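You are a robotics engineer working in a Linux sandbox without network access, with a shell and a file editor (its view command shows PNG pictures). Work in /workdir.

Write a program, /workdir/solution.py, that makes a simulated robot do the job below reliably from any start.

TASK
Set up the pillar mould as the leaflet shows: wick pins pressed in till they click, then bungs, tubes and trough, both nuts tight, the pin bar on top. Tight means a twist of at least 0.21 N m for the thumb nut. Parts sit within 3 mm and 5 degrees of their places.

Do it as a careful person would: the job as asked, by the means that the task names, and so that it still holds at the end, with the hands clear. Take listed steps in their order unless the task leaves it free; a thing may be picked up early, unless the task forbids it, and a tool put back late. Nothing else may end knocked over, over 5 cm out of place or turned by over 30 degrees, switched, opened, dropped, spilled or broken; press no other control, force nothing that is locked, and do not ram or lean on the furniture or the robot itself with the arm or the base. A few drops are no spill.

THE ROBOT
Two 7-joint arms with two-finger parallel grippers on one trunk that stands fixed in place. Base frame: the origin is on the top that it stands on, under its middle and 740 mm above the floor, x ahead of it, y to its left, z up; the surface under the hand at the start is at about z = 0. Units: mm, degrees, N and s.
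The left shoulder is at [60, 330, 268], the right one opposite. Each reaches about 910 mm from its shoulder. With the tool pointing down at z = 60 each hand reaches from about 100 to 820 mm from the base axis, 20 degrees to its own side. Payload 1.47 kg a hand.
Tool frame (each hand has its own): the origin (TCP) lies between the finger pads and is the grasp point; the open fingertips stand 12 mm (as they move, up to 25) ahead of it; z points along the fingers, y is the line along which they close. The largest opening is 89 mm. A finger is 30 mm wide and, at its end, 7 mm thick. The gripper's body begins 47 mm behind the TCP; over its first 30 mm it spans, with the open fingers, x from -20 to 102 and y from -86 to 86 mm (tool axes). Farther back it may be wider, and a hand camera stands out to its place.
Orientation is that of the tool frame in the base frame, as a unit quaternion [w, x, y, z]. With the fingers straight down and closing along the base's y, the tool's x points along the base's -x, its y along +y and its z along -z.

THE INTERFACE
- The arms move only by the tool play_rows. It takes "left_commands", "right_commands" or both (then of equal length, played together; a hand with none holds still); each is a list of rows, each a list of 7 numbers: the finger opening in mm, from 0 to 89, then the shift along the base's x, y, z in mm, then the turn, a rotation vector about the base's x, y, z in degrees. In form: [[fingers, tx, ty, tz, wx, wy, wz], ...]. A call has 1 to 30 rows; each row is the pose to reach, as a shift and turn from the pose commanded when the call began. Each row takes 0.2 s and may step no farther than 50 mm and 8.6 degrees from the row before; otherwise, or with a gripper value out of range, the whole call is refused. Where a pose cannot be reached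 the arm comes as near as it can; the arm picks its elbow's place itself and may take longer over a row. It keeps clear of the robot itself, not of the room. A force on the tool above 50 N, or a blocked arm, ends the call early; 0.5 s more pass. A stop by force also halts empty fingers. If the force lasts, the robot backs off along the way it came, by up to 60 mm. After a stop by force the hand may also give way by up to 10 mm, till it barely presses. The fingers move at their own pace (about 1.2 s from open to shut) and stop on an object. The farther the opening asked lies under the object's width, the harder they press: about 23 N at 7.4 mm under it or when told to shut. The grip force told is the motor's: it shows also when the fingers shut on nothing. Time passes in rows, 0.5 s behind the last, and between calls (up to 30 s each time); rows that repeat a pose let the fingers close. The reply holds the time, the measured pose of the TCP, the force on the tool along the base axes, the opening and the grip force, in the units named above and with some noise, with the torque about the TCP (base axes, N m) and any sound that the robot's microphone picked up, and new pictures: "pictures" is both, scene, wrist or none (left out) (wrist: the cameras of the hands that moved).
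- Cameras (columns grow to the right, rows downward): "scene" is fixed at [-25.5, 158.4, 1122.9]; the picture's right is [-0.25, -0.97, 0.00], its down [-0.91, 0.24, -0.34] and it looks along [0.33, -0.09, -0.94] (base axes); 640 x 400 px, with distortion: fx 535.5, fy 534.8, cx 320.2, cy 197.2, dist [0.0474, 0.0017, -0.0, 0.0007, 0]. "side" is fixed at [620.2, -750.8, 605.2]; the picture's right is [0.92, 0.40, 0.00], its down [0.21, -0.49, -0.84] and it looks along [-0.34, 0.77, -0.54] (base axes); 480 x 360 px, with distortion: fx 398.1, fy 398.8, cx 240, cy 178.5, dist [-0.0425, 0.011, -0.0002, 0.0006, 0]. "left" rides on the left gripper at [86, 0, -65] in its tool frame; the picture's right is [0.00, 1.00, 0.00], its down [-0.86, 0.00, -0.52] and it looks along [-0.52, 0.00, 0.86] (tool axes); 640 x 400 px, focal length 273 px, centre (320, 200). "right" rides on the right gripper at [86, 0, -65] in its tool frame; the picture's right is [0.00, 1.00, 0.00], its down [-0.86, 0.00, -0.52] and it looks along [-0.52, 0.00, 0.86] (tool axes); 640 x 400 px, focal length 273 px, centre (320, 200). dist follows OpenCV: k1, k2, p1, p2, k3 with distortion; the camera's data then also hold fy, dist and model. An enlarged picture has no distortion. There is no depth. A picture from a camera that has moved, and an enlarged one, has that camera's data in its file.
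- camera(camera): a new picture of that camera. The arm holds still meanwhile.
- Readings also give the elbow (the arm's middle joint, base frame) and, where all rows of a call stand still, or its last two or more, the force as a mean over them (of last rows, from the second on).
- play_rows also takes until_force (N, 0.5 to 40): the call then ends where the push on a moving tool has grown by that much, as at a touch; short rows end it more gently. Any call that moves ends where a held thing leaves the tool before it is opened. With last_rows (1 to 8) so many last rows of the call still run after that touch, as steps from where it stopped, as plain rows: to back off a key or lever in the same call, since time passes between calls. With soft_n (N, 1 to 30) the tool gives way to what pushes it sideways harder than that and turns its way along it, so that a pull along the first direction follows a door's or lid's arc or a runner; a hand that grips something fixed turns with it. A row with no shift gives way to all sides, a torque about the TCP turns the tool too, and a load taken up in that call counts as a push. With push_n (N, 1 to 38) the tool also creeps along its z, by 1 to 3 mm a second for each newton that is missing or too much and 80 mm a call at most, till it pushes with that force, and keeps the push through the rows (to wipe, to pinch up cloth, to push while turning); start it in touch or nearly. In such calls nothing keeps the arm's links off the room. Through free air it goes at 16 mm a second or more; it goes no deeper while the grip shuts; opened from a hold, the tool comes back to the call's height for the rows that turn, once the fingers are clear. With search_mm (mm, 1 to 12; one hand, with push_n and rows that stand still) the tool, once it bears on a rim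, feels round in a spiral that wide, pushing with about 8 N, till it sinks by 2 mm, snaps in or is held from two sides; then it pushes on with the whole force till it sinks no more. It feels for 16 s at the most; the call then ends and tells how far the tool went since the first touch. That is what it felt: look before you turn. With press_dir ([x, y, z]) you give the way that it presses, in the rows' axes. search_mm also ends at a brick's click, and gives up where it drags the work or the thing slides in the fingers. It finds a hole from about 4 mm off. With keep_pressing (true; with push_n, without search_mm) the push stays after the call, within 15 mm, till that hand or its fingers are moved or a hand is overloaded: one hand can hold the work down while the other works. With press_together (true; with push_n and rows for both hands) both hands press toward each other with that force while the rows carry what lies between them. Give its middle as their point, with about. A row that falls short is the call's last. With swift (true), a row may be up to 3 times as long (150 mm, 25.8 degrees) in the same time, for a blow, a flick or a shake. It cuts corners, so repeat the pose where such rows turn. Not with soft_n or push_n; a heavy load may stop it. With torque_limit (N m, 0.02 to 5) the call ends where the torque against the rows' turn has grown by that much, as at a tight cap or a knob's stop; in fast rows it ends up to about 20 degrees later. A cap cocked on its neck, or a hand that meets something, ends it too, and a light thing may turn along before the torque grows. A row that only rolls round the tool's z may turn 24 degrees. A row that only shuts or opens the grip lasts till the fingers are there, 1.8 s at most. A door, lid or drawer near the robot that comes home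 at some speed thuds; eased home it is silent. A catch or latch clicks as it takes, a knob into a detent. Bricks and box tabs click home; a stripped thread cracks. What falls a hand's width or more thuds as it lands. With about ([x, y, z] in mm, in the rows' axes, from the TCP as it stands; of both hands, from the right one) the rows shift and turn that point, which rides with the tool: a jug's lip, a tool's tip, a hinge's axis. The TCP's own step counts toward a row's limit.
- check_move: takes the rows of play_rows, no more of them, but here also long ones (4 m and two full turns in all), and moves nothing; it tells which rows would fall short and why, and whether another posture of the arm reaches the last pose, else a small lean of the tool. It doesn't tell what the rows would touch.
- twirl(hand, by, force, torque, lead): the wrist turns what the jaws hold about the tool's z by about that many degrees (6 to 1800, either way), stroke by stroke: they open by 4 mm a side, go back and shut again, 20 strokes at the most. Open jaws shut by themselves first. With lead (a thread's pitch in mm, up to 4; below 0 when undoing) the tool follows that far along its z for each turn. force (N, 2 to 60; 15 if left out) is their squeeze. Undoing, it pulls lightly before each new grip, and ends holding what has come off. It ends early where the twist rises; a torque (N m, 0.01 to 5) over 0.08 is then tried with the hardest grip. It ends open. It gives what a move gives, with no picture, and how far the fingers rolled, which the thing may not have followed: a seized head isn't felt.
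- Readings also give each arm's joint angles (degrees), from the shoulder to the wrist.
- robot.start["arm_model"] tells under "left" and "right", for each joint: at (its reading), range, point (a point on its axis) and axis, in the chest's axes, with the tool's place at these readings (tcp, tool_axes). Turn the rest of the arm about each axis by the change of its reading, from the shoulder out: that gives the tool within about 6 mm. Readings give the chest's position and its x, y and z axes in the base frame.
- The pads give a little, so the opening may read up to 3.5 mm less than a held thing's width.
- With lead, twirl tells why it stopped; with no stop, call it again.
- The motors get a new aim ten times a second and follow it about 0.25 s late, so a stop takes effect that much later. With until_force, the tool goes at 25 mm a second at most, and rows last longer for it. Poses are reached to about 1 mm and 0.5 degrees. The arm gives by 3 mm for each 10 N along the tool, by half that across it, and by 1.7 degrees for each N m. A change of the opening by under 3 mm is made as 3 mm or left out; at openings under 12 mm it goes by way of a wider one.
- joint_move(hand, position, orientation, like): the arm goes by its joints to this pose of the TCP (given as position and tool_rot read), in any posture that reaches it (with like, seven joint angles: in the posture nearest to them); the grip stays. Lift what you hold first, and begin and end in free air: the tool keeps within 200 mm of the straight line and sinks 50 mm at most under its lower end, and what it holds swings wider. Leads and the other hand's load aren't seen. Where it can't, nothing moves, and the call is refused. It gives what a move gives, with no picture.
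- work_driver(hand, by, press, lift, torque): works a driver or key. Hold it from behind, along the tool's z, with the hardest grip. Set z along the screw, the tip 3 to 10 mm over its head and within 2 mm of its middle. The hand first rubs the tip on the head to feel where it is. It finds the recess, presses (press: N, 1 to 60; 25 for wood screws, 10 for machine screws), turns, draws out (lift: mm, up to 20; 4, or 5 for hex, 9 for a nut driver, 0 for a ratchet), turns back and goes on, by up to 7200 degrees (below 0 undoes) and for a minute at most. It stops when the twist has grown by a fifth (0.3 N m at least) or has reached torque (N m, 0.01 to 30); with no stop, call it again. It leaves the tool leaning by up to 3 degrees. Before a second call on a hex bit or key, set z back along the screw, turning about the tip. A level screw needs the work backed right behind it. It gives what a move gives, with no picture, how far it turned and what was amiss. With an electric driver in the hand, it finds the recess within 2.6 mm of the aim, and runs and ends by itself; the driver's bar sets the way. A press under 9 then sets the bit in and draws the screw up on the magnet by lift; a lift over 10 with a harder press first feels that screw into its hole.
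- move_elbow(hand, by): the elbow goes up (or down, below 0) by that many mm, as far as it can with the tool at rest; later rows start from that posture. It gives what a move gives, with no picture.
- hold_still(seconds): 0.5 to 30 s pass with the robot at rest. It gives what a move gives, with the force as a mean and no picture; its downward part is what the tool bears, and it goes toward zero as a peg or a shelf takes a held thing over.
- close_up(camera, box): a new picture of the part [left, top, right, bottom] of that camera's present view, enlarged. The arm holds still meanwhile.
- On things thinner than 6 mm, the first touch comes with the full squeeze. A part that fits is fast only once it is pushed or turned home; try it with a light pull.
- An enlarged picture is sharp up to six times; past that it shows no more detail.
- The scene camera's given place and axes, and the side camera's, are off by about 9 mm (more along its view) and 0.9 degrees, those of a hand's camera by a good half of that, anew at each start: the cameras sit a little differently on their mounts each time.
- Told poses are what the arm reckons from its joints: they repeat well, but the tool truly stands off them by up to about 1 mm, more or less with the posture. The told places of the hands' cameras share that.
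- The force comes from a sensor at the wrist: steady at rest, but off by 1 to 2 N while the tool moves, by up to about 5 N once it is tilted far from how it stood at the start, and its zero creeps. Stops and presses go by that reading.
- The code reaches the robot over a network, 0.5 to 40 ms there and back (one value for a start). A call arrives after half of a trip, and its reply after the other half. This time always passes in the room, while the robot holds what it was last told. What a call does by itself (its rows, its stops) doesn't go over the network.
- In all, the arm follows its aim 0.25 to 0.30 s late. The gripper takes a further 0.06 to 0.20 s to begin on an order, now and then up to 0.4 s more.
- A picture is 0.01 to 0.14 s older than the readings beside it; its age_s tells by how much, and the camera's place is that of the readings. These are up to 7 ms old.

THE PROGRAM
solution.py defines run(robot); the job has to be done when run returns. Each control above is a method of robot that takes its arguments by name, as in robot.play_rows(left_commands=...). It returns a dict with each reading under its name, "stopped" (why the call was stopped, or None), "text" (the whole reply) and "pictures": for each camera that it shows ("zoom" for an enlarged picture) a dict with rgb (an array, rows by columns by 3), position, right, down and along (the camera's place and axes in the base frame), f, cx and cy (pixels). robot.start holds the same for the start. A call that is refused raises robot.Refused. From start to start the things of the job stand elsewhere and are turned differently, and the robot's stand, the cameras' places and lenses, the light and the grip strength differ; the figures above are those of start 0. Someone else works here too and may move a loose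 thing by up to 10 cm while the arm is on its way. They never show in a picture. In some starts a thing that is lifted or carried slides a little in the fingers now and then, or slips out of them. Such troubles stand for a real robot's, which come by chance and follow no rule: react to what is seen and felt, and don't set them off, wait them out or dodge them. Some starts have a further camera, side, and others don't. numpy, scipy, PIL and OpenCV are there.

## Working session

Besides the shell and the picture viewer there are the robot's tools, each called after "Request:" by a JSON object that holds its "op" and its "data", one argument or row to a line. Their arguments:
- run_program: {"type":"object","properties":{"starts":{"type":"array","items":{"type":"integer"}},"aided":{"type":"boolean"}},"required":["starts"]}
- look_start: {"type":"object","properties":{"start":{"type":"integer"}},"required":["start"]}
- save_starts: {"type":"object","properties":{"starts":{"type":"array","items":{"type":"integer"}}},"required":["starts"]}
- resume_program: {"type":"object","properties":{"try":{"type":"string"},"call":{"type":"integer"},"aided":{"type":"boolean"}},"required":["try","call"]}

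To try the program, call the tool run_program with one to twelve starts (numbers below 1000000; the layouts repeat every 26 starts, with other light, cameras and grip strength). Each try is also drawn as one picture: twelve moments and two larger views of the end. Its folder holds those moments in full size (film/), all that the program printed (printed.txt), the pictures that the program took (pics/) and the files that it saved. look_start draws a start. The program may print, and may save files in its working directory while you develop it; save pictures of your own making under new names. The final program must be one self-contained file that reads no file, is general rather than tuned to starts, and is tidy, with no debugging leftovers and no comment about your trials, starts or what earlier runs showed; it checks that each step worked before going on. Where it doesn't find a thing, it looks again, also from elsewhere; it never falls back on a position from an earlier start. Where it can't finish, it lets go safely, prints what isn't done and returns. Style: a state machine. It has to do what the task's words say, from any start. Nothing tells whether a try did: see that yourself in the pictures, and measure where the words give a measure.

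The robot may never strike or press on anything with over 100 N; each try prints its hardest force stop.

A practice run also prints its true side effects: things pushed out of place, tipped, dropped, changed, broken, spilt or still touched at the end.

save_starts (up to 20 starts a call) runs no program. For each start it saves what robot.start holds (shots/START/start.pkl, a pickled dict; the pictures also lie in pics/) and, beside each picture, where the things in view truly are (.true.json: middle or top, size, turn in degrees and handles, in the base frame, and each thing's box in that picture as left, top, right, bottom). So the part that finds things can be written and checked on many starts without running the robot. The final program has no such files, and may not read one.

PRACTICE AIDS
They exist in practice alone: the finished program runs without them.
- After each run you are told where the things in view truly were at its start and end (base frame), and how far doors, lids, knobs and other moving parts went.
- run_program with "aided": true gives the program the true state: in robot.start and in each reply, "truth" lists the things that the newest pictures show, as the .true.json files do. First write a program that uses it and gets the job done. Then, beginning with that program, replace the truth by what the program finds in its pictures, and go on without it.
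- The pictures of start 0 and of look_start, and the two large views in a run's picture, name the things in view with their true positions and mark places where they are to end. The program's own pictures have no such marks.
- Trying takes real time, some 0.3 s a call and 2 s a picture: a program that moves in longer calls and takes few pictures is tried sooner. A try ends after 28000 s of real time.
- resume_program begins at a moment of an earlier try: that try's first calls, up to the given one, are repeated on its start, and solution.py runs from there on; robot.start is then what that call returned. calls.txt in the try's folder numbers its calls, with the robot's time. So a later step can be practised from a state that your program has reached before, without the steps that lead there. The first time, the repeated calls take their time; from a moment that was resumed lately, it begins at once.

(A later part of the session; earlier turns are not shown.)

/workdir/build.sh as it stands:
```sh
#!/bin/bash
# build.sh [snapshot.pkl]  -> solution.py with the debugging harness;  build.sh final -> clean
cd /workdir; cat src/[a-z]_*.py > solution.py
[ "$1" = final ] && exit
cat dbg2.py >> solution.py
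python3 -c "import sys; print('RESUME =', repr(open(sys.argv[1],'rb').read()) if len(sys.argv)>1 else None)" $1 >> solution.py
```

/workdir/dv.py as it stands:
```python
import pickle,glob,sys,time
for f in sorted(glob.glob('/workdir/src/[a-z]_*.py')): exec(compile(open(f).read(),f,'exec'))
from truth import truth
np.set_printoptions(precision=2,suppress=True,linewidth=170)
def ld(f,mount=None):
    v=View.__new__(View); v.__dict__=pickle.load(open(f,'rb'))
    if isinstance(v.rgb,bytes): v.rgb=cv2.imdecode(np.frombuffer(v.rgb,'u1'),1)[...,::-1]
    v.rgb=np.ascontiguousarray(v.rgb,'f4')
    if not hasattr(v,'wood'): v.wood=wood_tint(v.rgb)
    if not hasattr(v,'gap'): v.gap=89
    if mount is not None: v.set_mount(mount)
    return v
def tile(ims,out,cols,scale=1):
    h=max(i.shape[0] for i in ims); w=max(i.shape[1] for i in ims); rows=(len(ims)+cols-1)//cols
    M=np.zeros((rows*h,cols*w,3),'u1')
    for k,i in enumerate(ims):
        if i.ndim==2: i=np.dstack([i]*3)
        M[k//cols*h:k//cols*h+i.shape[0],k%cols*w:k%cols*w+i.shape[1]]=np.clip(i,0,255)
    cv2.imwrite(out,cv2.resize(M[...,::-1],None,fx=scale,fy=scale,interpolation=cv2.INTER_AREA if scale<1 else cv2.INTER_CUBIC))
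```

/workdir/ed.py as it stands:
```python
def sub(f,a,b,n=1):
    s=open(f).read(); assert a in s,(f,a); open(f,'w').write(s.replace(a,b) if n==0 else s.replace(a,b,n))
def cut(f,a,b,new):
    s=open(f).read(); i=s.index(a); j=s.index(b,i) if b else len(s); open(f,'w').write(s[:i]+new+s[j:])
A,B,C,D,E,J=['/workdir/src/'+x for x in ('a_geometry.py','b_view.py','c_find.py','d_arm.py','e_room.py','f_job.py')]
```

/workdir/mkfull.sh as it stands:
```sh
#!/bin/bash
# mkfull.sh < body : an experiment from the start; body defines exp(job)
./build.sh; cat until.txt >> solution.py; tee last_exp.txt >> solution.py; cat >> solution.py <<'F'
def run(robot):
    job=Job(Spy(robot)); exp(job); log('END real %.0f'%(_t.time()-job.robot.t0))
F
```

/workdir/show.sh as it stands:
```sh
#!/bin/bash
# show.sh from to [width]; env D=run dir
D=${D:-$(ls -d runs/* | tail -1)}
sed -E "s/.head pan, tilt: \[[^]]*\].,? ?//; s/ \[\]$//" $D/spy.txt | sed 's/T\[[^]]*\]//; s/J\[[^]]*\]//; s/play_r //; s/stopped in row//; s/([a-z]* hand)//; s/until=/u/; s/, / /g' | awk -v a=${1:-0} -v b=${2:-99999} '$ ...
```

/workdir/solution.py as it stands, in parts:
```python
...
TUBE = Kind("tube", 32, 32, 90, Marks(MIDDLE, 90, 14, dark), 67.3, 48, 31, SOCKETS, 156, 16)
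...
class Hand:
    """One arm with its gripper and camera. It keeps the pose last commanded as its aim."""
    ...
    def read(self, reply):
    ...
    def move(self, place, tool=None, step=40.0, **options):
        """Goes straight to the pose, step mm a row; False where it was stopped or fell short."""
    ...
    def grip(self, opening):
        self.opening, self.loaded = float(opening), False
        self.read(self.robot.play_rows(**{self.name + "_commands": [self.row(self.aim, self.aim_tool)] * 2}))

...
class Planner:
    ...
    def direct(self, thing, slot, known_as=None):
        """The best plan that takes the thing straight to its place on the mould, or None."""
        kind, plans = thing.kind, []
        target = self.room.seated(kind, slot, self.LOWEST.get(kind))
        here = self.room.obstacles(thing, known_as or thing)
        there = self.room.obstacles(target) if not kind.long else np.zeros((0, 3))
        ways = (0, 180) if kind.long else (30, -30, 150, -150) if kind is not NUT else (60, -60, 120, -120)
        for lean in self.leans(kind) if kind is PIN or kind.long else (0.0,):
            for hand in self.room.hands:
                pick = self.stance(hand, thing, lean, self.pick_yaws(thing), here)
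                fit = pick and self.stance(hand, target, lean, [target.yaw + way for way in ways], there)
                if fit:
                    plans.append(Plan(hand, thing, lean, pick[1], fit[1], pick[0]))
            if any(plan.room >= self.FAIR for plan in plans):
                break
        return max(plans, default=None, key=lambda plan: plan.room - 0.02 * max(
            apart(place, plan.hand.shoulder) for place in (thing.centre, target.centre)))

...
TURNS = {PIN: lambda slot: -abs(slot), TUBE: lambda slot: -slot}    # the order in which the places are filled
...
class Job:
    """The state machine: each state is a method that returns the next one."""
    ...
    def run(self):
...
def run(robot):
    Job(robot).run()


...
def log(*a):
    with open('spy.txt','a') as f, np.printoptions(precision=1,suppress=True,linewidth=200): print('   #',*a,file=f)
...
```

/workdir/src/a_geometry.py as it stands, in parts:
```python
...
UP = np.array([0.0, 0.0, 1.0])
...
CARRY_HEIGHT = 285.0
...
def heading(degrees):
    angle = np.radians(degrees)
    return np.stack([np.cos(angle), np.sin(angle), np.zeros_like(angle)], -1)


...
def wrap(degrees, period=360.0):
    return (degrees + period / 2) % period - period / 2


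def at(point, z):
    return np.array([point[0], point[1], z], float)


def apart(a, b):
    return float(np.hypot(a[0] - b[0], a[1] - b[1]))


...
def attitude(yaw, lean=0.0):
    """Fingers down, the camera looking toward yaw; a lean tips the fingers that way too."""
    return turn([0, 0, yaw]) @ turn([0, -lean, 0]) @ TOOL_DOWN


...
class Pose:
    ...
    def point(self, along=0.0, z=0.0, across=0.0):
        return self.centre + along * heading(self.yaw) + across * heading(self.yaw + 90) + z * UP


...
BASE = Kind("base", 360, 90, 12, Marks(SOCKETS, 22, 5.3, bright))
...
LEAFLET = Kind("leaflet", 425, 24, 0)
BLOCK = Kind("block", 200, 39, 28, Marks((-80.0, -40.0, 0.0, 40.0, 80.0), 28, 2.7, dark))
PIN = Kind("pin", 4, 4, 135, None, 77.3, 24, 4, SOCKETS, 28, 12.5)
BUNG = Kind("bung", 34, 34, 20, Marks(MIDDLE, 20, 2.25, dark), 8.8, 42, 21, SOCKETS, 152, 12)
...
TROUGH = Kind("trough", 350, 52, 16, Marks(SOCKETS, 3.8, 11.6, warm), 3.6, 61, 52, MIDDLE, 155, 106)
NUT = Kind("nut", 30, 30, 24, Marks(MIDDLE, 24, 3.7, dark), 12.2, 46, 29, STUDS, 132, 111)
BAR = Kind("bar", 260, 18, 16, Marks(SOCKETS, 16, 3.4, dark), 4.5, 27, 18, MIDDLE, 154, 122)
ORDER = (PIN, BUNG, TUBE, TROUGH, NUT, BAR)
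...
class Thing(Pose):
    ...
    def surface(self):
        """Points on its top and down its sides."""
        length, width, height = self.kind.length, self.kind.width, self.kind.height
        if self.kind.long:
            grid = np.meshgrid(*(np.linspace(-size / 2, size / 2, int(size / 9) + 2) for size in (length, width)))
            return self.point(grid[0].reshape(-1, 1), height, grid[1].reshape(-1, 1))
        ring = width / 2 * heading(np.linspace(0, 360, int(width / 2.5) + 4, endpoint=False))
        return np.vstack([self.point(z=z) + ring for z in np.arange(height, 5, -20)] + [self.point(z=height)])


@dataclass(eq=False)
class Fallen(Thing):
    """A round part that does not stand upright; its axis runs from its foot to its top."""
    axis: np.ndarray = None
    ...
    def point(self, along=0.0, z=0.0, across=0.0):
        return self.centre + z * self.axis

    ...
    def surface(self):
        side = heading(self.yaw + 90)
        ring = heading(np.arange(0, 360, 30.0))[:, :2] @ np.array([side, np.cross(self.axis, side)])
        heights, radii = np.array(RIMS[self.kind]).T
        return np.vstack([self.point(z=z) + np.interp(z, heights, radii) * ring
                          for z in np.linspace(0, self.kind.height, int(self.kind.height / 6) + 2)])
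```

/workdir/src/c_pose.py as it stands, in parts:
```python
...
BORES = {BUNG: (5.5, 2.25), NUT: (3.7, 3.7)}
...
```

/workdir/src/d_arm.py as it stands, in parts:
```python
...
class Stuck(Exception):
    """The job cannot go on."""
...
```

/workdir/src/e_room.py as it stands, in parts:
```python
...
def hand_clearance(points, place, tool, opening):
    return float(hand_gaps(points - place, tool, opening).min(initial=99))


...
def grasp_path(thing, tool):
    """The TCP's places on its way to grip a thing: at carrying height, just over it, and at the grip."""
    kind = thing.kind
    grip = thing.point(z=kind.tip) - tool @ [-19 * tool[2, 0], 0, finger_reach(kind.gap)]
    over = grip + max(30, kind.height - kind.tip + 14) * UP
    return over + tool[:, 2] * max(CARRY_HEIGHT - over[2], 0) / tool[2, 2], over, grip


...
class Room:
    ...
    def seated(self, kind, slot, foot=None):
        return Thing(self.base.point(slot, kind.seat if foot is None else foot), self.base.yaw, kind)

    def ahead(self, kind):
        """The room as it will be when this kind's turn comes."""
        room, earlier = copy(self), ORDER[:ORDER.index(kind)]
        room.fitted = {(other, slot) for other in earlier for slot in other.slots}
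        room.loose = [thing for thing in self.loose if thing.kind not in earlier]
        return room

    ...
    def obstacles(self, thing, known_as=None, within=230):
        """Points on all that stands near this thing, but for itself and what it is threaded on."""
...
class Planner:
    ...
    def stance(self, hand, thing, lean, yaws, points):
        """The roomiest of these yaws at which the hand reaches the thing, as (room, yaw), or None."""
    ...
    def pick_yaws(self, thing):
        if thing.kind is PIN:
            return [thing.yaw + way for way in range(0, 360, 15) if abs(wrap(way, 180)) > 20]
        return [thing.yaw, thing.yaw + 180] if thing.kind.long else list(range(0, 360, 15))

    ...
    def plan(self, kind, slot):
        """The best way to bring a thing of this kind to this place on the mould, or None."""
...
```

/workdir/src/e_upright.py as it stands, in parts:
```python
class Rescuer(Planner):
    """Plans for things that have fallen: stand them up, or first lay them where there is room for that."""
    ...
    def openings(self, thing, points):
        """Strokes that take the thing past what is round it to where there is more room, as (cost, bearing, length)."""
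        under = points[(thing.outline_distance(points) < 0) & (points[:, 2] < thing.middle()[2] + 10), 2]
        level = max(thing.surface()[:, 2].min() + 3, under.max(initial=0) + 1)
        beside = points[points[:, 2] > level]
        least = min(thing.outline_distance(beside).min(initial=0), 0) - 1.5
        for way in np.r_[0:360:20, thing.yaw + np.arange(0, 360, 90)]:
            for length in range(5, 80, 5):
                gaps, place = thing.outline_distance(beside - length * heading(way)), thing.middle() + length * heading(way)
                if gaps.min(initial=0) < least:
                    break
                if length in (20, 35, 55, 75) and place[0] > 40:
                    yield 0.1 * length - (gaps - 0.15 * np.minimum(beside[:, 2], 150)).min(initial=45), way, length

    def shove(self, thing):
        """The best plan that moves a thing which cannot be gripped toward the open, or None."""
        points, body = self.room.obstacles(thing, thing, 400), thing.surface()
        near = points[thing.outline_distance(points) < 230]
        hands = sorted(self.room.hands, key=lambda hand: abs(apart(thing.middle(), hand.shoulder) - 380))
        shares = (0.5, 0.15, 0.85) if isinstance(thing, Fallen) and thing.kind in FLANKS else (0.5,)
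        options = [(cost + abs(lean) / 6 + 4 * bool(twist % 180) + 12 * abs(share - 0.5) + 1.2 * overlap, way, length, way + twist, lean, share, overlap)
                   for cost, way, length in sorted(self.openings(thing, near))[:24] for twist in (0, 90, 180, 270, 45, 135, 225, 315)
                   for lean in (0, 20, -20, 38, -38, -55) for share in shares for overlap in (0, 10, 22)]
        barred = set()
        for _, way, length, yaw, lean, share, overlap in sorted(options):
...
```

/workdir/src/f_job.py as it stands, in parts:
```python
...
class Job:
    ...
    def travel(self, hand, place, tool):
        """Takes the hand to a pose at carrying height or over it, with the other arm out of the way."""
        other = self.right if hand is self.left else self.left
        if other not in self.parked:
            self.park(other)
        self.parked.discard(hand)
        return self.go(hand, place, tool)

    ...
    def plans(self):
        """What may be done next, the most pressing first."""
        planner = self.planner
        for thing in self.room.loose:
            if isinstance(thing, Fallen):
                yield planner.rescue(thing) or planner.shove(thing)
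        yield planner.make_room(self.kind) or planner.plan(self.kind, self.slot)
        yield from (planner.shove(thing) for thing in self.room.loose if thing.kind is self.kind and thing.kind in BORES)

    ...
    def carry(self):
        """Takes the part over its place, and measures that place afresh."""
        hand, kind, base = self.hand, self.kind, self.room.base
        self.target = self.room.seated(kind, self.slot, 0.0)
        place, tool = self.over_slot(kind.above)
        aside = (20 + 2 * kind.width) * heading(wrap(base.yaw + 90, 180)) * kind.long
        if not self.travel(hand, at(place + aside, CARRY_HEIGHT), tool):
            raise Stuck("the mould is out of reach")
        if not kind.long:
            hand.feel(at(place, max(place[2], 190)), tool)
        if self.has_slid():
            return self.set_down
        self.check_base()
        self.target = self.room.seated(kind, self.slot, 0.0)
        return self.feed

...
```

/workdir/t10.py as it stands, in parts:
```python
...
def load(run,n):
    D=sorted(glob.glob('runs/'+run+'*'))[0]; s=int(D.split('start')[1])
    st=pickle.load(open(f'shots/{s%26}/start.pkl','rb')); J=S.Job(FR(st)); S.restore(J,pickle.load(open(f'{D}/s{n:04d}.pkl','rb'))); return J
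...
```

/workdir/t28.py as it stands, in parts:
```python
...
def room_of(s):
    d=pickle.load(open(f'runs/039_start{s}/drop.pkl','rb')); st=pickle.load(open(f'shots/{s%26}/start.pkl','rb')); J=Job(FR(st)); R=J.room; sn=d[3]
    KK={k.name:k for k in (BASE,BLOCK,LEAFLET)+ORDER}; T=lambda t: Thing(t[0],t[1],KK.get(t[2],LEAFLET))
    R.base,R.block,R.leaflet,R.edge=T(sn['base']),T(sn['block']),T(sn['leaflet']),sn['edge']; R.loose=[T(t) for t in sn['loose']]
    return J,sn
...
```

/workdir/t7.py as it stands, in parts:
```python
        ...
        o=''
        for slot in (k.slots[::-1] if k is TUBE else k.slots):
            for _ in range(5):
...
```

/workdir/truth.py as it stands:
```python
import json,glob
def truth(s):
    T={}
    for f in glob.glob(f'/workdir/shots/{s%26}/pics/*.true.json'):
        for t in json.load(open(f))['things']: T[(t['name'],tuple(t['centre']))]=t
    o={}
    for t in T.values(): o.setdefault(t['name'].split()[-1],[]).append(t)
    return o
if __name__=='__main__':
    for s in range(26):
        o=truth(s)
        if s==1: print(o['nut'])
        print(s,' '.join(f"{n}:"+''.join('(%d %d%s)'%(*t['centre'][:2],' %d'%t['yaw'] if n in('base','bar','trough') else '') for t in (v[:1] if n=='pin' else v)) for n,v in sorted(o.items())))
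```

View /workdir/m.png

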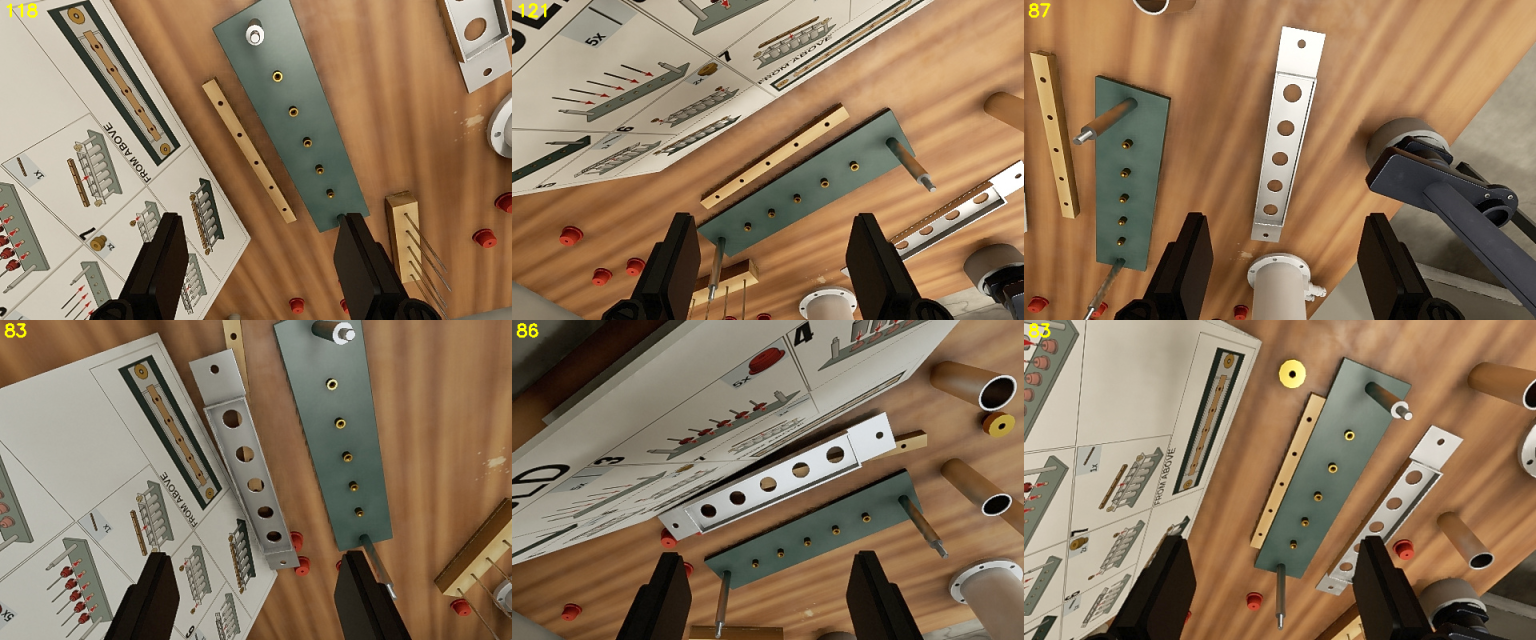

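```bash
cd /workdir && python3 - <<'F'
from ed import *
U='/workdir/src/e_upright.py'
sub(J,'''        aside = (20 + 2 * kind.width) * heading(wrap(base.yaw + 90, 180)) * kind.long
        if not self.travel(hand, at(place + aside, CARRY_HEIGHT), tool):
            raise Stuck("the mould is out of reach")
''','''        asides = [way * (100 + kind.width / 2) * heading(base.yaw + 90) * kind.long for way in (1, -1)]
        asides.sort(key=lambda aside: apart(base.centre + aside, self.plan.thing.centre))
        if not any(self.travel(hand, at(place + aside, CARRY_HEIGHT), tool) for aside in asides):
            raise Stuck("the mould is out of reach")
''')
sub(A,'''        return np.vstack([self.point(z=z) + ring for z in np.arange(height, 5, -20)] + [self.point(z=height)])
''','''        return np.vstack([self.point(z=z) + ring for z in np.arange(height, 5, -20)] + [self.point(z=height)])

    def body(self):
        """Points all over it, down to its foot."""
        return np.vstack([self.surface() - share * min(self.kind.height, 20) * UP for share in (0, 0.45, 0.9)])
''')
sub(A,'''                          for z in np.linspace(0, self.kind.height, int(self.kind.height / 6) + 2)])
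''','''                          for z in np.linspace(0, self.kind.height, int(self.kind.height / 6) + 2)])

    body = surface
''')
sub(U,'level = max(thing.surface()[:, 2].min() + 3,','level = max(thing.body()[:, 2].min() + 3,')
sub(U,'self.room.obstacles(thing, thing, 400), thing.surface()','self.room.obstacles(thing, thing, 400), thing.body()')
sub(J,'if thing.kind is self.kind and thing.kind in BORES)','if thing.kind is self.kind is not PIN and not isinstance(thing, Fallen))')
F
cat > t41.py <<'F'
from t28 import *
J,sn=room_of(59); R=J.room; P=Rescuer(R,[])
R.loose=[t for t in R.loose if t.kind is not BAR]
base=list(R.loose)
for kind,ac,ro in ((BAR,57,0),(BAR,-57,0),(BAR,62,3),(TROUGH,-74,0),(BUNG,64,0),(NUT,-62,0)):
    for room in (R,R.ahead(kind)):
        th=Thing(R.base.point(20,0,ac),R.base.yaw+ro,kind); room.loose=[t for t in room.loose if t.kind is not kind]+[th]; P=Rescuer(room,[])
        t=time.time(); p=P.plan(kind,kind.slots[0]); q=P.shove(th)
        print(kind.name,th.centre,bool(p),q and (q.hand.name,q.lean,q.yaw,q.start,q.stroke,q.on_top),'%.1f'%(time.time()-t))
        R.loose=list(base)
F
timeout 300 python3 t41.py; (timeout 500 python3 t7.py 0 1 2 3 4 5 6 7 8 9 10 11 12 > o1.txt 2>&1 &  timeout 500 python3 t7.py 13 14 15 16 17 18 19 20 21 22 23 24 25 > o2.txt 2>&1; wait); cat o1.txt o2.txt | cut -c1-190
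```

```text
bar [278.71 -87.98   0.  ] False ('right', 0, np.float64(200.0), array([296.56, -81.49,  38.1 ]), array([-26.31,  -9.58,   0.  ]), True) 0.5
bar [278.71 -87.98   0.  ] False ('right', 20, np.float64(360.1302734853409), array([286.46, -87.96,  41.76]), array([-28.  ,  -0.06,   0.  ]), True) 1.4
bar [392.71 -87.72   0.  ] False ('left', 0, np.float64(40.0), array([ 373.92, -103.49,   38.1 ]), array([21.45, 18.  ,  0.  ]), True) 0.5
bar [392.71 -87.72   0.  ] False ('left', -38, np.float64(40.0), array([388.63, -91.15,  42.16]), array([21.45, 18.  ,  0.  ]), True) 1.4
bar [273.71 -87.99   0.  ] False ('right', 0, np.float64(200.0), array([291.49, -81.52,  38.1 ]), array([-26.31,  -9.58,   0.  ]), True) 0.4
bar [273.71 -87.99   0.  ] False ('right', 20, np.float64(360.0), array([281.69, -87.99,  41.76]), array([-28.,   0.,   0.]), True) 1.3
trough [409.71 -87.68   0.  ] False ('right', 0, np.float64(120.0), array([ 450.98, -159.16,   35.9 ]), array([-11.5 ,  19.92,   0.  ]), False) 0.3
trough [409.71 -87.68   0.  ] False ('left', -38, np.float64(20.0), array([392.02, -94.12,  39.96]), array([21.61,  7.87,  0.  ]), False) 4.4
bung [271.71 -88.     0.  ] True ('right', 0, np.float64(220.0), array([291.62, -71.29,  41.7 ]), array([-21.45, -18.  ,   0.  ]), True) 0.7
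bung [271.71 -88.     0.  ] True ('left', 20, np.float64(400.0), array([283.77, -77.88,  42.36]), array([-21.45, -18.  ,   0.  ]), True) 1.4
nut [397.71 -87.71   0.  ] True ('left', 0, np.float64(40.0), array([ 379.37, -103.1 ,   47.9 ]), array([21.45, 18.  ,  0.  ]), True) 0.9
nut [397.71 -87.71   0.  ] True ('left', -38, np.float64(40.0), array([394.08, -90.76,  45.96]), array([21.45, 18.  ,  0.  ]), True) 2.5
0 pi: l l-15 l-15 l-15 l-15|bu: l l l l l-30/10>145 l|tu: l r r r r-15>105 r|tr: l|nu:|ba: l 7s
1 pi: r r r-15 l-30 l-30|bu: r r l l l|tu: r r r r-15>93 r r-15>75 r|tr: r|nu: r r|ba: r 7s
2 pi: BARl>13 l l l l l|bu: l l l l l+15>107 l|tu: l l l r r|tr: l|nu:|ba: l 3s
3 pi: l l l l l|bu: l l l l+30>139 l l-15>52 l|tu: BARl/3>106 l l l r r|tr: l-15|nu:|ba: l 6s
4 pi: l-15 r-15/10 l+15 l-30 l-30|bu: l r l l l-30>126 l|tu: r r r r-15>57 r r-15>71 r|tr: r|nu:|ba: r 10s
5 pi: l l l l l|bu: l l l l l-15>88 l|tu: l l r r r|tr: l|nu:|ba: l 4s
6 pi: BARl>20 l l l l l|bu: l l l l-30>147 l l-30>129 l|tu: l l l r l|tr: l/10|nu:|ba: l 5s
7 pi: r r r l l-15|bu: r l l l-30>91 r l-15>36 l|tu: r r r r r-15>87 r|tr: r|nu:|ba: r/9 8s
8 pi: BARl>23 l+15 l+15 l+15 l+15/10 l+15|bu: l l l l l+30/8>247 l|tu: r r r r r-15>96 r|tr: l|nu:|ba: l 9s
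9 pi: l l l l l|bu: l l l l-15>68 l l-15>131 l|tu: l r r r r|tr: l|nu:|ba: l 6s
10 pi: l l l l l-15|bu: l l l l+15>109 l l+30>148 l|tu: l r r r r-15>91 r|tr: l|nu:|ba: r 9s
11 pi: TROUGHl/7>10 l l l l l|bu: l l l l+30>189 l l+40>211 l|tu: r r r r r-15>108 r|tr: l|nu:|ba: l/7 7s
12 pi: l l l-15 l-15 l-15|bu: l l l l l+15>72 l|tu: r r r r r+15>130 r|tr: r/9|nu:|ba: r/9 6s
13 pi: TROUGHl/7>17 l l l l l|bu: l l l l+15>218 l l-15/6>31 l|tu: l l l r r+15>121 r|tr: l|nu:|ba: l 6s
14 pi: l l l l l|bu: l l l l+30>148 l l-30>124 l|tu: TROUGHl/4>15 l r r r r|tr: l|nu:|ba: l 7s
15 pi: r r r-15 l-30 l-30|bu: r r l l l-15>84 l|tu: BARr/3>107 r r r r r-15>110 r|tr: r|nu:|ba: r 7s
16 pi: l l l l l-15|bu: l l l+30>281 l l-30>144 l l-15>61 l|tu: l l r r r-30/10>151 l|tr: l/8|nu:|ba: l-15/9 9s
17 pi: BARl>10 l l l l-15 l-15|bu: l l l+30>144 l l+30>146 l l-15>105 l|tu: l l l r r|tr: l|nu:|ba: l 9s
18 pi: TROUGHl-15/8>80 l l l l l|bu: l l l l l-15>106 l|tu: l l r r-15>58 l r-15>89 l|tr: l|nu:|ba: l/8 7s
19 pi: l l l l l-15|bu: r l l r-15>32 r l-30>91 r|tu: r r r r-30/6>157 r r+30>160 r|tr: r|nu:|ba: r 9s
20 pi: BARr>9 l l l l l|bu: l l l l l+30>126 l|tu: r r-15>44 l r-15>74 l r+15>131 r r-15>54 r|tr: l|nu:|ba: r 7s
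21 pi: l+15/10 l-15/7 l+15 l+30 l-30/9|bu: l l l l l|tu: r r r r FAIL[array([ 539., -219.])]|tr: l|nu:|ba: r/10 9s
22 pi: r l l l l-15|bu: l l l l-30>210 l l-15>89 l|tu: r r r r r-30>146 r|tr: r|nu:|ba: r 7s
23 pi: l l l l l|bu: l l l l-30>148 l l+30/6>162 l|tu: r r r r-15>69 r r+15>125 r|tr: l|nu:|ba: l 8s
24 pi: l l l l l-15|bu: l l l l l+30>172 l|tu: l l r r r-15>52 l|tr: l-15|nu:|ba: l 7s
25 pi: l l l l l|bu: l l l-30>177 l l+30>43 l l-30/3>389 l|tu: r r r r-15>89 r r+15>231 r|tr: l|nu:|ba: r 13s
```

```bash
cd /workdir && cat > inject.txt <<'E'
import os
START=int(os.getcwd().split('start')[-1]); _rng=np.random.default_rng(START+SEED); DOOM=[None]; CLOCK=[0]
_read=Hand.read
def _read2(self,reply):
    CLOCK[0]=reply['clock']; _read(self,reply)
Hand.read=_read2
_lift=Job.lift
def lift(self):
    left=RATES.get(START,{}); k=self.kind.name; DOOM[0]=None
    if _rng.random()<left.get(k,0): DOOM[0]=CLOCK[0]+_rng.uniform(3,13); left[k]*=0.5
    return _lift(self)
Job.lift=lift
def _doomed(name):
    f=getattr(Hand,name)
    def g(self,*a,**k):
        if self.loaded and DOOM[0] and CLOCK[0]>DOOM[0]:
            DOOM[0]=None; log('NOTE inject'); self.grip(self.gap+8); raise Slipped
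        return f(self,*a,**k)
    setattr(Hand,name,g)
for _n in ('move','swing'): _doomed(_n)
_grip=Hand.grip
def _grip2(self,o):
    DOOM[0]=None; _grip(self,o)
Hand.grip=_grip2
_count=Job.count
def _count2(self,step,most):
    if step.startswith('fitting') and _t.time()-self.robot.t0>CAP: raise Stuck('harness time cap')
    _count(self,step,most)
Job.count=_count2
def exp(job): job.run()
E
(echo "SEED=0; CAP=2900; RATES={28:dict(bung=.5),39:dict(tube=.5),47:dict(nut=.7,bar=.8,trough=.8)}"; cat inject.txt) | ./mkfull.sh; python3 -c "import ast;ast.parse(open('solution.py').read())"
```

```text
(no output)
```

Request:
{"op": "run_program", "data": {
  "starts": [28,39,47]
}}

```text
start 28: the program ran to its end; ended at 1567 s after 769 calls; force stops 0; side effects: none; picture: runs/048_start28/film.png
truly, at the start (base frame, mm): mould base middle [362.0, 229.0, 63.0], turned -87.0 degrees; bung middle [93.0, 477.0, 10.0], turned -92.0 degrees; mould tube middle [230.0, -155.0, 45.0], turned 92.0 degrees; bung middle [509.0, 605.0, 10.0], turned 147.0 degrees; mould tube middle [336.0, -72.0, 45.0], turned -174.0 degrees; bung middle [129.0, 550.0, 10.0], turned 57.0 degrees; mould tube middle [506.0, -119.0, 45.0], turned 80.0 degrees; bung middle [388.0, 575.0, 10.0], turned -19.0 degrees; mould tube middle [378.0, -146.0, 45.0], turned -42.0 degrees; bung middle [405.0, 653.0, 10.0], turned -124.0 degrees; mould tube middle [290.0, -186.0, 45.0], turned 113.0 degrees; pouring trough middle [158.0, 80.0, 8.0], turned -78.0 degrees; pin bar middle [458.0, 177.0, 8.0], turned 97.0 degrees; wick pin middle [268.0, 566.0, 74.0], turned 86.0 degrees; wick pin middle [265.0, 526.0, 74.0], turned 86.0 degrees; wick pin middle [265.0, 485.0, 74.0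], turned 86.0 degrees
truly, at the end (base frame, mm): mould base middle [362.0, 229.0, 63.0], turned -87.0 degrees; bung middle [357.0, 329.0, 22.0], turned 137.0 degrees; mould tube middle [364.0, 179.0, 61.0], turned 95.0 degrees; bung middle [362.0, 229.0, 22.0], turned 60.0 degrees; mould tube middle [357.0, 329.0, 61.0], turned -172.0 degrees; bung middle [364.0, 179.0, 22.0], turned -70.0 degrees; mould tube middle [359.0, 279.0, 61.0], turned 68.0 degrees; bung middle [367.0, 129.0, 22.0], turned -97.0 degrees; mould tube middle [362.0, 229.0, 61.0], turned -40.0 degrees; bung middle [359.0, 279.0, 22.0], turned 138.0 degrees; mould tube middle [367.0, 130.0, 61.0], turned 145.0 degrees; pouring trough middle [361.0, 228.0, 114.0], turned -87.0 degrees; pin bar middle [362.0, 227.0, 130.0], turned 93.0 degrees; wick pin middle [362.0, 229.0, 80.0], turned -25.0 degrees; wick pin middle [359.0, 279.0, 80.0], turned -24.0 degrees; wick pin middle [364.0, 179.0, 80.0], turned -24.0 degrees
The bung slipped out of the fingers.
The mould is set up.

start 39: the program ran to its end; ended at 1463 s after 734 calls; force stops 0; side effects: none; picture: runs/048_start39/film.png
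truly, at the start (base frame, mm): mould base middle [324.0, 96.0, 63.0], turned -89.0 degrees; bung middle [471.0, 265.0, 10.0], turned -85.0 degrees; mould tube middle [472.0, 69.0, 45.0], turned -35.0 degrees; bung middle [142.0, 195.0, 10.0], turned -162.0 degrees; mould tube middle [479.0, -108.0, 45.0], turned -122.0 degrees; bung middle [464.0, 464.0, 10.0], turned 113.0 degrees; mould tube middle [172.0, -252.0, 45.0], turned -64.0 degrees; bung middle [373.0, 419.0, 10.0], turned 169.0 degrees; mould tube middle [412.0, 121.0, 45.0], turned 6.0 degrees; bung middle [410.0, 350.0, 10.0], turned -2.0 degrees; mould tube middle [238.0, -132.0, 45.0], turned -170.0 degrees; pouring trough middle [229.0, 80.0, 8.0], turned -91.0 degrees; pin bar middle [128.0, -1.0, 8.0], turned -94.0 degrees; wick pin middle [198.0, 528.0, 74.0], turned 111.0 degrees; wick pin middle [212.0, 490.0, 74.0], turned 111.0 degrees; wick pin middle [229.0, 452.0, 74.0], turned 111.0 degrees
truly, at the end (base frame, mm): mould base middle [325.0, 96.0, 63.0], turned -89.0 degrees; bung middle [326.0, -4.0, 22.0], turned -101.0 degrees; mould tube middle [324.0, 146.0, 61.0], turned -73.0 degrees; bung middle [323.0, 196.0, 22.0], turned -75.0 degrees; mould tube middle [326.0, 46.0, 61.0], turned -91.0 degrees; bung middle [324.0, 146.0, 22.0], turned 45.0 degrees; mould tube middle [326.0, -4.0, 61.0], turned -65.0 degrees; bung middle [324.0, 96.0, 22.0], turned 109.0 degrees; mould tube middle [324.0, 196.0, 61.0], turned -14.0 degrees; bung middle [326.0, 46.0, 22.0], turned -61.0 degrees; mould tube middle [324.0, 96.0, 61.0], turned -154.0 degrees; pouring trough middle [325.0, 96.0, 114.0], turned -89.0 degrees; pin bar middle [324.0, 96.0, 130.0], turned -89.0 degrees; wick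 pin middle [325.0, 96.0, 80.0], turned 10.0 degrees; wick pin middle [324.0, 146.0, 80.0], turned -25.0 degrees; wick pin middle [325.0, 46.0, 80.0], turned -26.0 degrees
The trough slipped out of the fingers.
The tube slipped out of the fingers.
The tube slipped out of the fingers.
The tube slipped out of the fingers.
The nut slipped out of the fingers.
The mould is set up.

start 47: the program ran to its end; ended at 410 s after 255 calls; force stops 0; side effects: none; picture: runs/048_start47/film.png
truly, at the start (base frame, mm): mould base middle [334.0, 16.0, 63.0], turned -90.0 degrees; bung middle [555.0, 443.0, 10.0], turned -93.0 degrees; mould tube middle [415.0, -429.0, 45.0], turned 66.0 degrees; bung middle [359.0, 344.0, 10.0], turned 57.0 degrees; mould tube middle [539.0, -219.0, 45.0], turned -153.0 degrees; bung middle [279.0, 525.0, 10.0], turned 56.0 degrees; mould tube middle [399.0, -335.0, 45.0], turned 163.0 degrees; bung middle [442.0, 261.0, 10.0], turned 179.0 degrees; mould tube middle [346.0, -411.0, 45.0], turned -120.0 degrees; bung middle [290.0, 412.0, 10.0], turned 52.0 degrees; mould tube middle [268.0, -364.0, 45.0], turned 90.0 degrees; pouring trough middle [155.0, 31.0, 8.0], turned 68.0 degrees; pin bar middle [435.0, -61.0, 8.0], turned 81.0 degrees; wick pin middle [152.0, 410.0, 74.0], turned 105.0 degrees; wick pin middle [163.0, 371.0, 74.0], turned 105.0 degrees; wick pin middle [176.0, 332.0, 74.0], turned 105.0 degrees
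truly, at the end (base frame, mm): mould base middle [334.0, 16.0, 63.0], turned -90.0 degrees; bung middle [555.0, 443.0, 10.0], turned -93.0 degrees; mould tube middle [415.0, -429.0, 45.0], turned 66.0 degrees; bung middle [359.0, 344.0, 10.0], turned 57.0 degrees; mould tube middle [539.0, -219.0, 45.0], turned -153.0 degrees; bung middle [279.0, 525.0, 10.0], turned 56.0 degrees; mould tube middle [399.0, -335.0, 45.0], turned 163.0 degrees; bung middle [442.0, 261.0, 10.0], turned 179.0 degrees; mould tube middle [346.0, -411.0, 45.0], turned -120.0 degrees; bung middle [290.0, 412.0, 10.0], turned 52.0 degrees; mould tube middle [268.0, -364.0, 45.0], turned 90.0 degrees; pouring trough middle [155.0, 31.0, 8.0], turned 68.0 degrees; pin bar middle [435.0, -61.0, 8.0], turned 81.0 degrees; wick pin middle [334.0, -84.0, 80.0], turned -19.0 degrees; wick pin middle [163.0, 370.0, 74.0], turned 105.0 degrees; wick pin middle [334.0, 66.0, 80.0], turned 45.0 degrees
Stopped: finding a pin within reach for +0 did not work
Not done: pin at +0, bung at -100, bung at -50, bung at +0, bung at +50, bung at +100, tube at -100, tube at -50, tube at +0, tube at +50, tube at +100, trough at +0, nut at -160, nut at +160, bar at +0
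```

```bash
cd /workdir; ./brief.sh 048_start28 048_start39 048_start47 | sed -E 's/ \{pt [0-9]+ ([-0-9.]+)\}/ \1/g; s/locate //g' | cut -c1-260
```

```text
== 048_start28
64: pin -100 l (257 405) T115.6 ppp SNAP@91
94: pin 100 l (261 446) T148.8 T147.5 {out 135.5} T149.0 ppp SNAP@123
126: pin -50 l (264 485) T115.1 ppp SNAP@150
153: pin 50 l (267 525) T120.5 ppp SNAP@175
178: pin 0 l (270 564) T115.2 ppp SNAP@200
203: bung -100 l (388 576) {inject} THUD@225
229: bung -50 l (132 548)
257: bung 0 l (508 600) T153.7 POP@279 SNAP, THUD@280
283: bung 50 l (404 650) T141.8 POP@305 SNAP, THUD@306
309: bung 100 l (96 475) lean-30 RELAY chk-short@329 T35.9
340: bung 100 l (93 477) lean15 RELAY T34.3
366: bung 100 l (135 569)
394: tube 100 l (336 -72) T108.0
420: tube 50 l (506 -118) T109.1
448: tube 0 l (376 -146) T108.0
474: tube -50 r (230 -156) T108.5
504: bar -100 l (459 176) RELAY [approach->choose]
510: bar -100 l (457 186) RELAY T30.0
531: tube -100 r (290 -186) T108.2
559: trough 0 l (156 77) T131.7
587: nut -160 r (414 -273) T155.4 w156 w153 w150 w153!
622: nut 160 r (98 -231) lean30 RELAY T39.2
647: nut 160 l (182 -107) [approach->choose]
654: nut 160 l (182 -105) {slid} T43.7
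683: nut 160 l (182 -106) {slid} T42.0
711: nut 160 l (182 -106) T154.6 w155 w152 w151 w153!
743: bar 0 l (470 184) T151.7 END real 2049
== 048_start39
63: trough -100 l (228 79) RELAY THUD@82 LEFT@82 {trough [97, 100, 103] 216,98,8/0 261,92,114/0}
103: pin -100 l (255 379) T115.5 ppp SNAP@128
131: pin 100 l (241 417) T122.0 T122.6 T114.2 {out 102.2} T122.7 T122.6 T115.4 ppp SNAP@170
173: pin -50 l (228 453) T115.7 ppp SNAP@196
199: pin 50 l (214 490) T115.3 ppp SNAP@223
226: pin 0 l (200 528) T115.7 ppp SNAP@249
252: bung -100 l (470 261)
278: bung -50 l (410 350)
304: bung 0 l (374 422) THUD@327
330: bung 50 l (464 460) THUD@353
356: bung 100 l (144 192) lean15 RELAY T38.3
381: bung 100 l (320 320) [approach->choose]
386: bung 100 l (323 320)
412: tube 100 l (412 120) {inject} THUD@432
436: tube 50 l (472 68) {inject}
460: tube 0 l (237 -132) T107.9
486: tube -50 r (478 -108) T108.3
514: tube -100 r (171 -252) lean15 RELAY T92.1
538: tube -100 r (241 -154) [approach->choose]
543: tube -100 r (239 -154) {inject}
569: trough 0 l (216 98) T132.0
596: nut -160 r (356 -238) T155.7 w156 w154 w150 w153!
630: nut 160 r (247 -248) lean-15 RELAY THUD@646 LEFT@646 {nut [661, 664, 667] 336,-291,12/0}
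667: nut 160 r (336 -290) T155.0 w157 w154 w150 w154!
700: bar 0 l (129 1) T151.9 END real 1907
== 048_start47
62: pin -100 l (153 409) lean15 T115.9 ppp SNAP@89
92: pin 100 l (196 255) lean-15 T115.6 ppp SNAP@116
119: pin -50 l (186 296) lean15 T122.2 T122.6 T114.1 {out 102.1} T121.2 ppp SNAP@153
156: pin 50 l (174 335) lean15 T116.1 ppp SNAP@181 END real 490
```

```bash
cd /workdir && cat t28.py | head -30; cat > snap.py <<'F'
from dv import *
class FR:
    def __init__(s,st): s.start=st
def job_at(run,n):
    D=glob.glob('runs/'+run+'*')[0]; s=int(D.split('start')[-1])
    f=[f for f in sorted(glob.glob(D+'/s0*.pkl')+glob.glob(D+'/s1*.pkl')) if int(f[-8:-4])<=n][-1]; d=pickle.load(open(f,'rb'))
    job=Job(FR(pickle.load(open(f'shots/{s%26}/start.pkl','rb')))); K={k.name:k for k in (BASE,BLOCK,LEAFLET)+ORDER}; R=job.room
    T=lambda t: None if t is None else Fallen(t[0],t[1],K[t[2]],*t[3:]) if len(t)>3 and t[3] is not None else Thing(t[0],t[1],K.get(t[2],LEAFLET))
    R.base,R.block,R.leaflet,R.edge=T(d['base']),T(d['block']),T(d['leaflet']),d['edge']; R.loose=[T(t) for t in d['loose']]; R.fitted={(K[k],s) for k,s in d['fitted']}
    return job,R,job.planner
F
python3 - <<'F'
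from snap import *
J,R,P=job_at('048_start47',186)
pin=[t for t in R.loose if t.kind is PIN][0]; tg=R.seated(PIN,0,-2); here=R.obstacles(pin,pin); there=R.obstacles(tg)
for lean in P.LEANS:
    print(lean,P.stance(J.left,pin,lean,P.pick_yaws(pin),here),P.stance(J.left,tg,lean,[tg.yaw+w for w in (30,-30,150,-150)],there),P.stance(J.left,tg,lean,[tg.yaw+w for w in range(0,360,15)],there))
    print('   ',[round(hand_clearance(there,grasp_path(tg,attitude(tg.yaw+w,lean))[2],attitude(tg.yaw+w,lean),24)) for w in range(0,181,15)])
print(R.leaflet,R.base)
F
D=runs/048_start28 ./show.sh 654 700 150 | grep -E "marks|slid|hold " 
```

```text
# locate all fallen things in the 039 runs, then plan their rescue
from t24 import *
import os
class FR:
    def __init__(s,st): s.start=st
def room_of(s):
    d=pickle.load(open(f'runs/039_start{s}/drop.pkl','rb')); st=pickle.load(open(f'shots/{s%26}/start.pkl','rb')); J=Job(FR(st)); R=J.room; sn=d[3]
    KK={k.name:k for k in (BASE,BLOCK,LEAFLET)+ORDER}; T=lambda t: Thing(t[0],t[1],KK.get(t[2],LEAFLET))
    R.base,R.block,R.leaflet,R.edge=T(sn['base']),T(sn['block']),T(sn['leaflet']),sn['edge']; R.loose=[T(t) for t in sn['loose']]
    return J,sn
if __name__=='__main__':
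    if not os.path.exists('fallen.pkl'):
        out={}
        for s,kind,what,place,ns in sets():
            if isinstance(what,str) and what!='nutc': continue
            th=[t for t in locate(kind,views(s,ns),place,45) if apart(t.middle(),place)<12]
            print(s,kind.name,[(t.middle().round(1),isinstance(t,Fallen) and round(t.tilt())) for t in th[:1]],flush=True)
            out.setdefault(s,[]).extend((kind.name,t.centre,t.yaw,getattr(t,'axis',None)) for t in th[:1])
        pickle.dump(out,open('fallen.pkl','wb'))
    KK={k.name:k for k in ORDER}
    for s,L in pickle.load(open('fallen.pkl','rb')).items():
        J,sn=room_of(s); R=J.room
        F=[Thing(c,y,KK[k]) if a is None else Fallen(c,y,KK[k],a) for k,c,y,a in L]; R.loose+=F; P=Rescuer(R,[])
        for th in F:
            if not isinstance(th,Fallen): continue
            t=time.time(); p=P.rescue(th,0.0)
            print(s,th.kind.name,th.middle().round(),'tilt %.0f yaw %.0f:'%(th.tilt(),th.yaw),p and '%s lean %.0f->%.0f yaw %.0f->%.0f room %.1f open %d low %.1f spot %s'%(p.hand.name,p.lean,p.end_lean,p.yaw,p.end_yaw,p.room,p.opening,p.grip[2]-hand_depths(attitude(p.yaw,p.lean),p.opening)[0],p.spot and p.spot.centre[:2].round()),'%.1fs'%(time.time()-t),flush=True)
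0.0 None (14.0, np.float64(119.73072621657847)) (14.0, np.float64(119.73072621657847))
    [16, 16, 19, 11, 1, -1, -8, -1, 1, 11, 19, 16, 16]
-15.0 None (4.165139142369657, np.float64(119.73072621657847)) (10.6926439042346, np.float64(89.73072621657847))
    [11, 9, 4, -3, -5, -8, 2, -8, -5, -3, 4, 9, 11]
15.0 None (4.295519985161942, np.float64(119.73072621657847)) (4.295519985161942, np.float64(119.73072621657847))
    [-8, 2, 4, -4, -5, -8, 1, -8, -5, -4, 4, 2, -8]
-30.0 (14.0, 315.1166807499261) None (7.460126191703849, np.float64(179.7307262165785))
    [-7, -9, -12, -9, -5, 0, 7, 0, -5, -9, -12, -9, -7]
30.0 (14.0, 195.11668074992608) None (7.549009625017944, np.float64(179.7307262165785))
    [-7, -8, -12, -9, -5, -1, 8, -1, -5, -9, -12, -8, -7]
40.0 (14.0, 195.11668074992608) None (13.046335378936902, np.float64(179.7307262165785))
    [-17, -16, -13, -7, -5, 2, 13, 2, -5, -7, -13, -16, -16]
Thing(centre=array([523.09,  50.19,   0.  ]), yaw=87.5, kind=Kind(name='leaflet', length=425, width=24, height=0, marks=None, tip=0.0, opening=0.0, gap=0.0, slots=(), above=0.0, seat=0.0)) Thing(centre=array([334.48,  16.26,   0.  ]), yaw=np.float64(89.73072621657847), kind=Kind(name='base', length=360, width=90, height=12, marks=Marks(places=(-100.0, -50.0, 0.0, 50.0, 100.0), z=22, radius=5.3, shade=<function bright at 0x7f0aae6084a0>), tip=0.0, opening=0.0, gap=0.0, slots=(), above=0.0, seat=0.0))
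   # marks 661 r3.7 0:-0.7,-0.9
   # marks 665 r3.7 0:0.0,0.1
   # hold [-0.1 -0.  37. ] 254.73
   # marks 672 r3.7 0:3.5,2.3
   # NOTE slid
   # marks 689 r3.7 0:0.0,-0.3
   # marks 693 r3.7 0:-0.1,0.4
   # hold [-0.3 -0.  37.1] 254.89
   # marks 700 r3.7 0:2.5,1.6
   # NOTE slid
```

```bash
cd /workdir && python3 - <<'F'
from ed import *
sub(E,'''                fit = pick and self.stance(hand, target, lean, [target.yaw + way for way in ways], there)
                if fit:
''','''                fit = pick and self.stance(hand, target, lean, [target.yaw + way for way in ways], there)
                if pick and not kind.long and (not fit or fit[0] < self.FAIR):
                    fit = self.stance(hand, target, lean, target.yaw + np.arange(0, 360, 15), there)
                if fit:
''')
sub('inject.txt','''            DOOM[0]=None; log('NOTE inject'); self.grip(self.gap+8); raise Slipped
''','''            DOOM[0]=None
            if name=='swing': self.move(self.aim+_rng.uniform(0.1,0.85)*(a[0]-self.aim))
            log('NOTE inject'); self.grip(self.gap+8); raise Slipped
''')
sub('inject.txt',"if self.loaded and DOOM[0] and CLOCK[0]>DOOM[0]:","if self.loaded and DOOM[0] and (CLOCK[0]>DOOM[0] or name=='swing'):")
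sub('inject.txt',"_rng.uniform(3,13)","6")
sub('t7.py',"for slot in (k.slots[::-1] if k is TUBE else k.slots):","for slot in sorted(k.slots,key=TURNS.get(k)):")
F
(timeout 500 python3 t7.py 0 1 2 3 4 5 6 7 8 9 10 11 12 > o1.txt 2>&1 &  timeout 500 python3 t7.py 13 14 15 16 17 18 19 20 21 22 23 24 25 > o2.txt 2>&1; wait); cat o1.txt o2.txt | cut -d'|' -f1 | tr '\n' ';'; grep FAIL o1.txt o2.txt
(echo "SEED=0; CAP=2700; RATES={70:dict(pin=.7),71:dict(bung=.9),72:dict(tube=.9),73:dict(nut=1,bar=1,trough=1,bung=.3)}"; cat inject.txt) | ./mkfull.sh; python3 -c "import ast;ast.parse(open('solution.py').read())"
```

```text
0 pi: l l-15 l-15 l-15 l-15;1 pi: r r r-15 l-30 l-30;2 pi: BARl>13 l l l l l;3 pi: l l l l l;4 pi: l-15 r-15/10 l+15 l-30 l-30;5 pi: l l l l l;6 pi: BARl>20 l l l l l;7 pi: r r r l l-15;8 pi: BARl>23 l+15 l+15 l+15 l+15/10 l+15;9 pi: l l l l l;10 pi: l l l l l-15;11 pi: TROUGHl/7>10 l l l l l;12 pi: l l l-15 l-15 l-15;13 pi: TROUGHl/7>17 l l l l l;14 pi: l l l l l;15 pi: r r r-15 l-30 l-30;16 pi: l l l l l-15;17 pi: BARl>10 l l l l-15 l-15;18 pi: TROUGHl-15/8>80 l l l l l;19 pi: l l l l l-15;20 pi: BARr>9 l l l l l;21 pi: l+15/10 l-15/7 l+15 l+30 l-30/9;22 pi: r l l l l-15;23 pi: l l l l l;24 pi: l l l l l-15;25 pi: l l l l l;o2.txt:21 pi: l+15/10 l-15/7 l+15 l+30 l-30/9|bu: l l l l l|tu: r r r r FAIL[array([ 539., -219.])]|tr: l|nu:|ba: r/10 6s
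```

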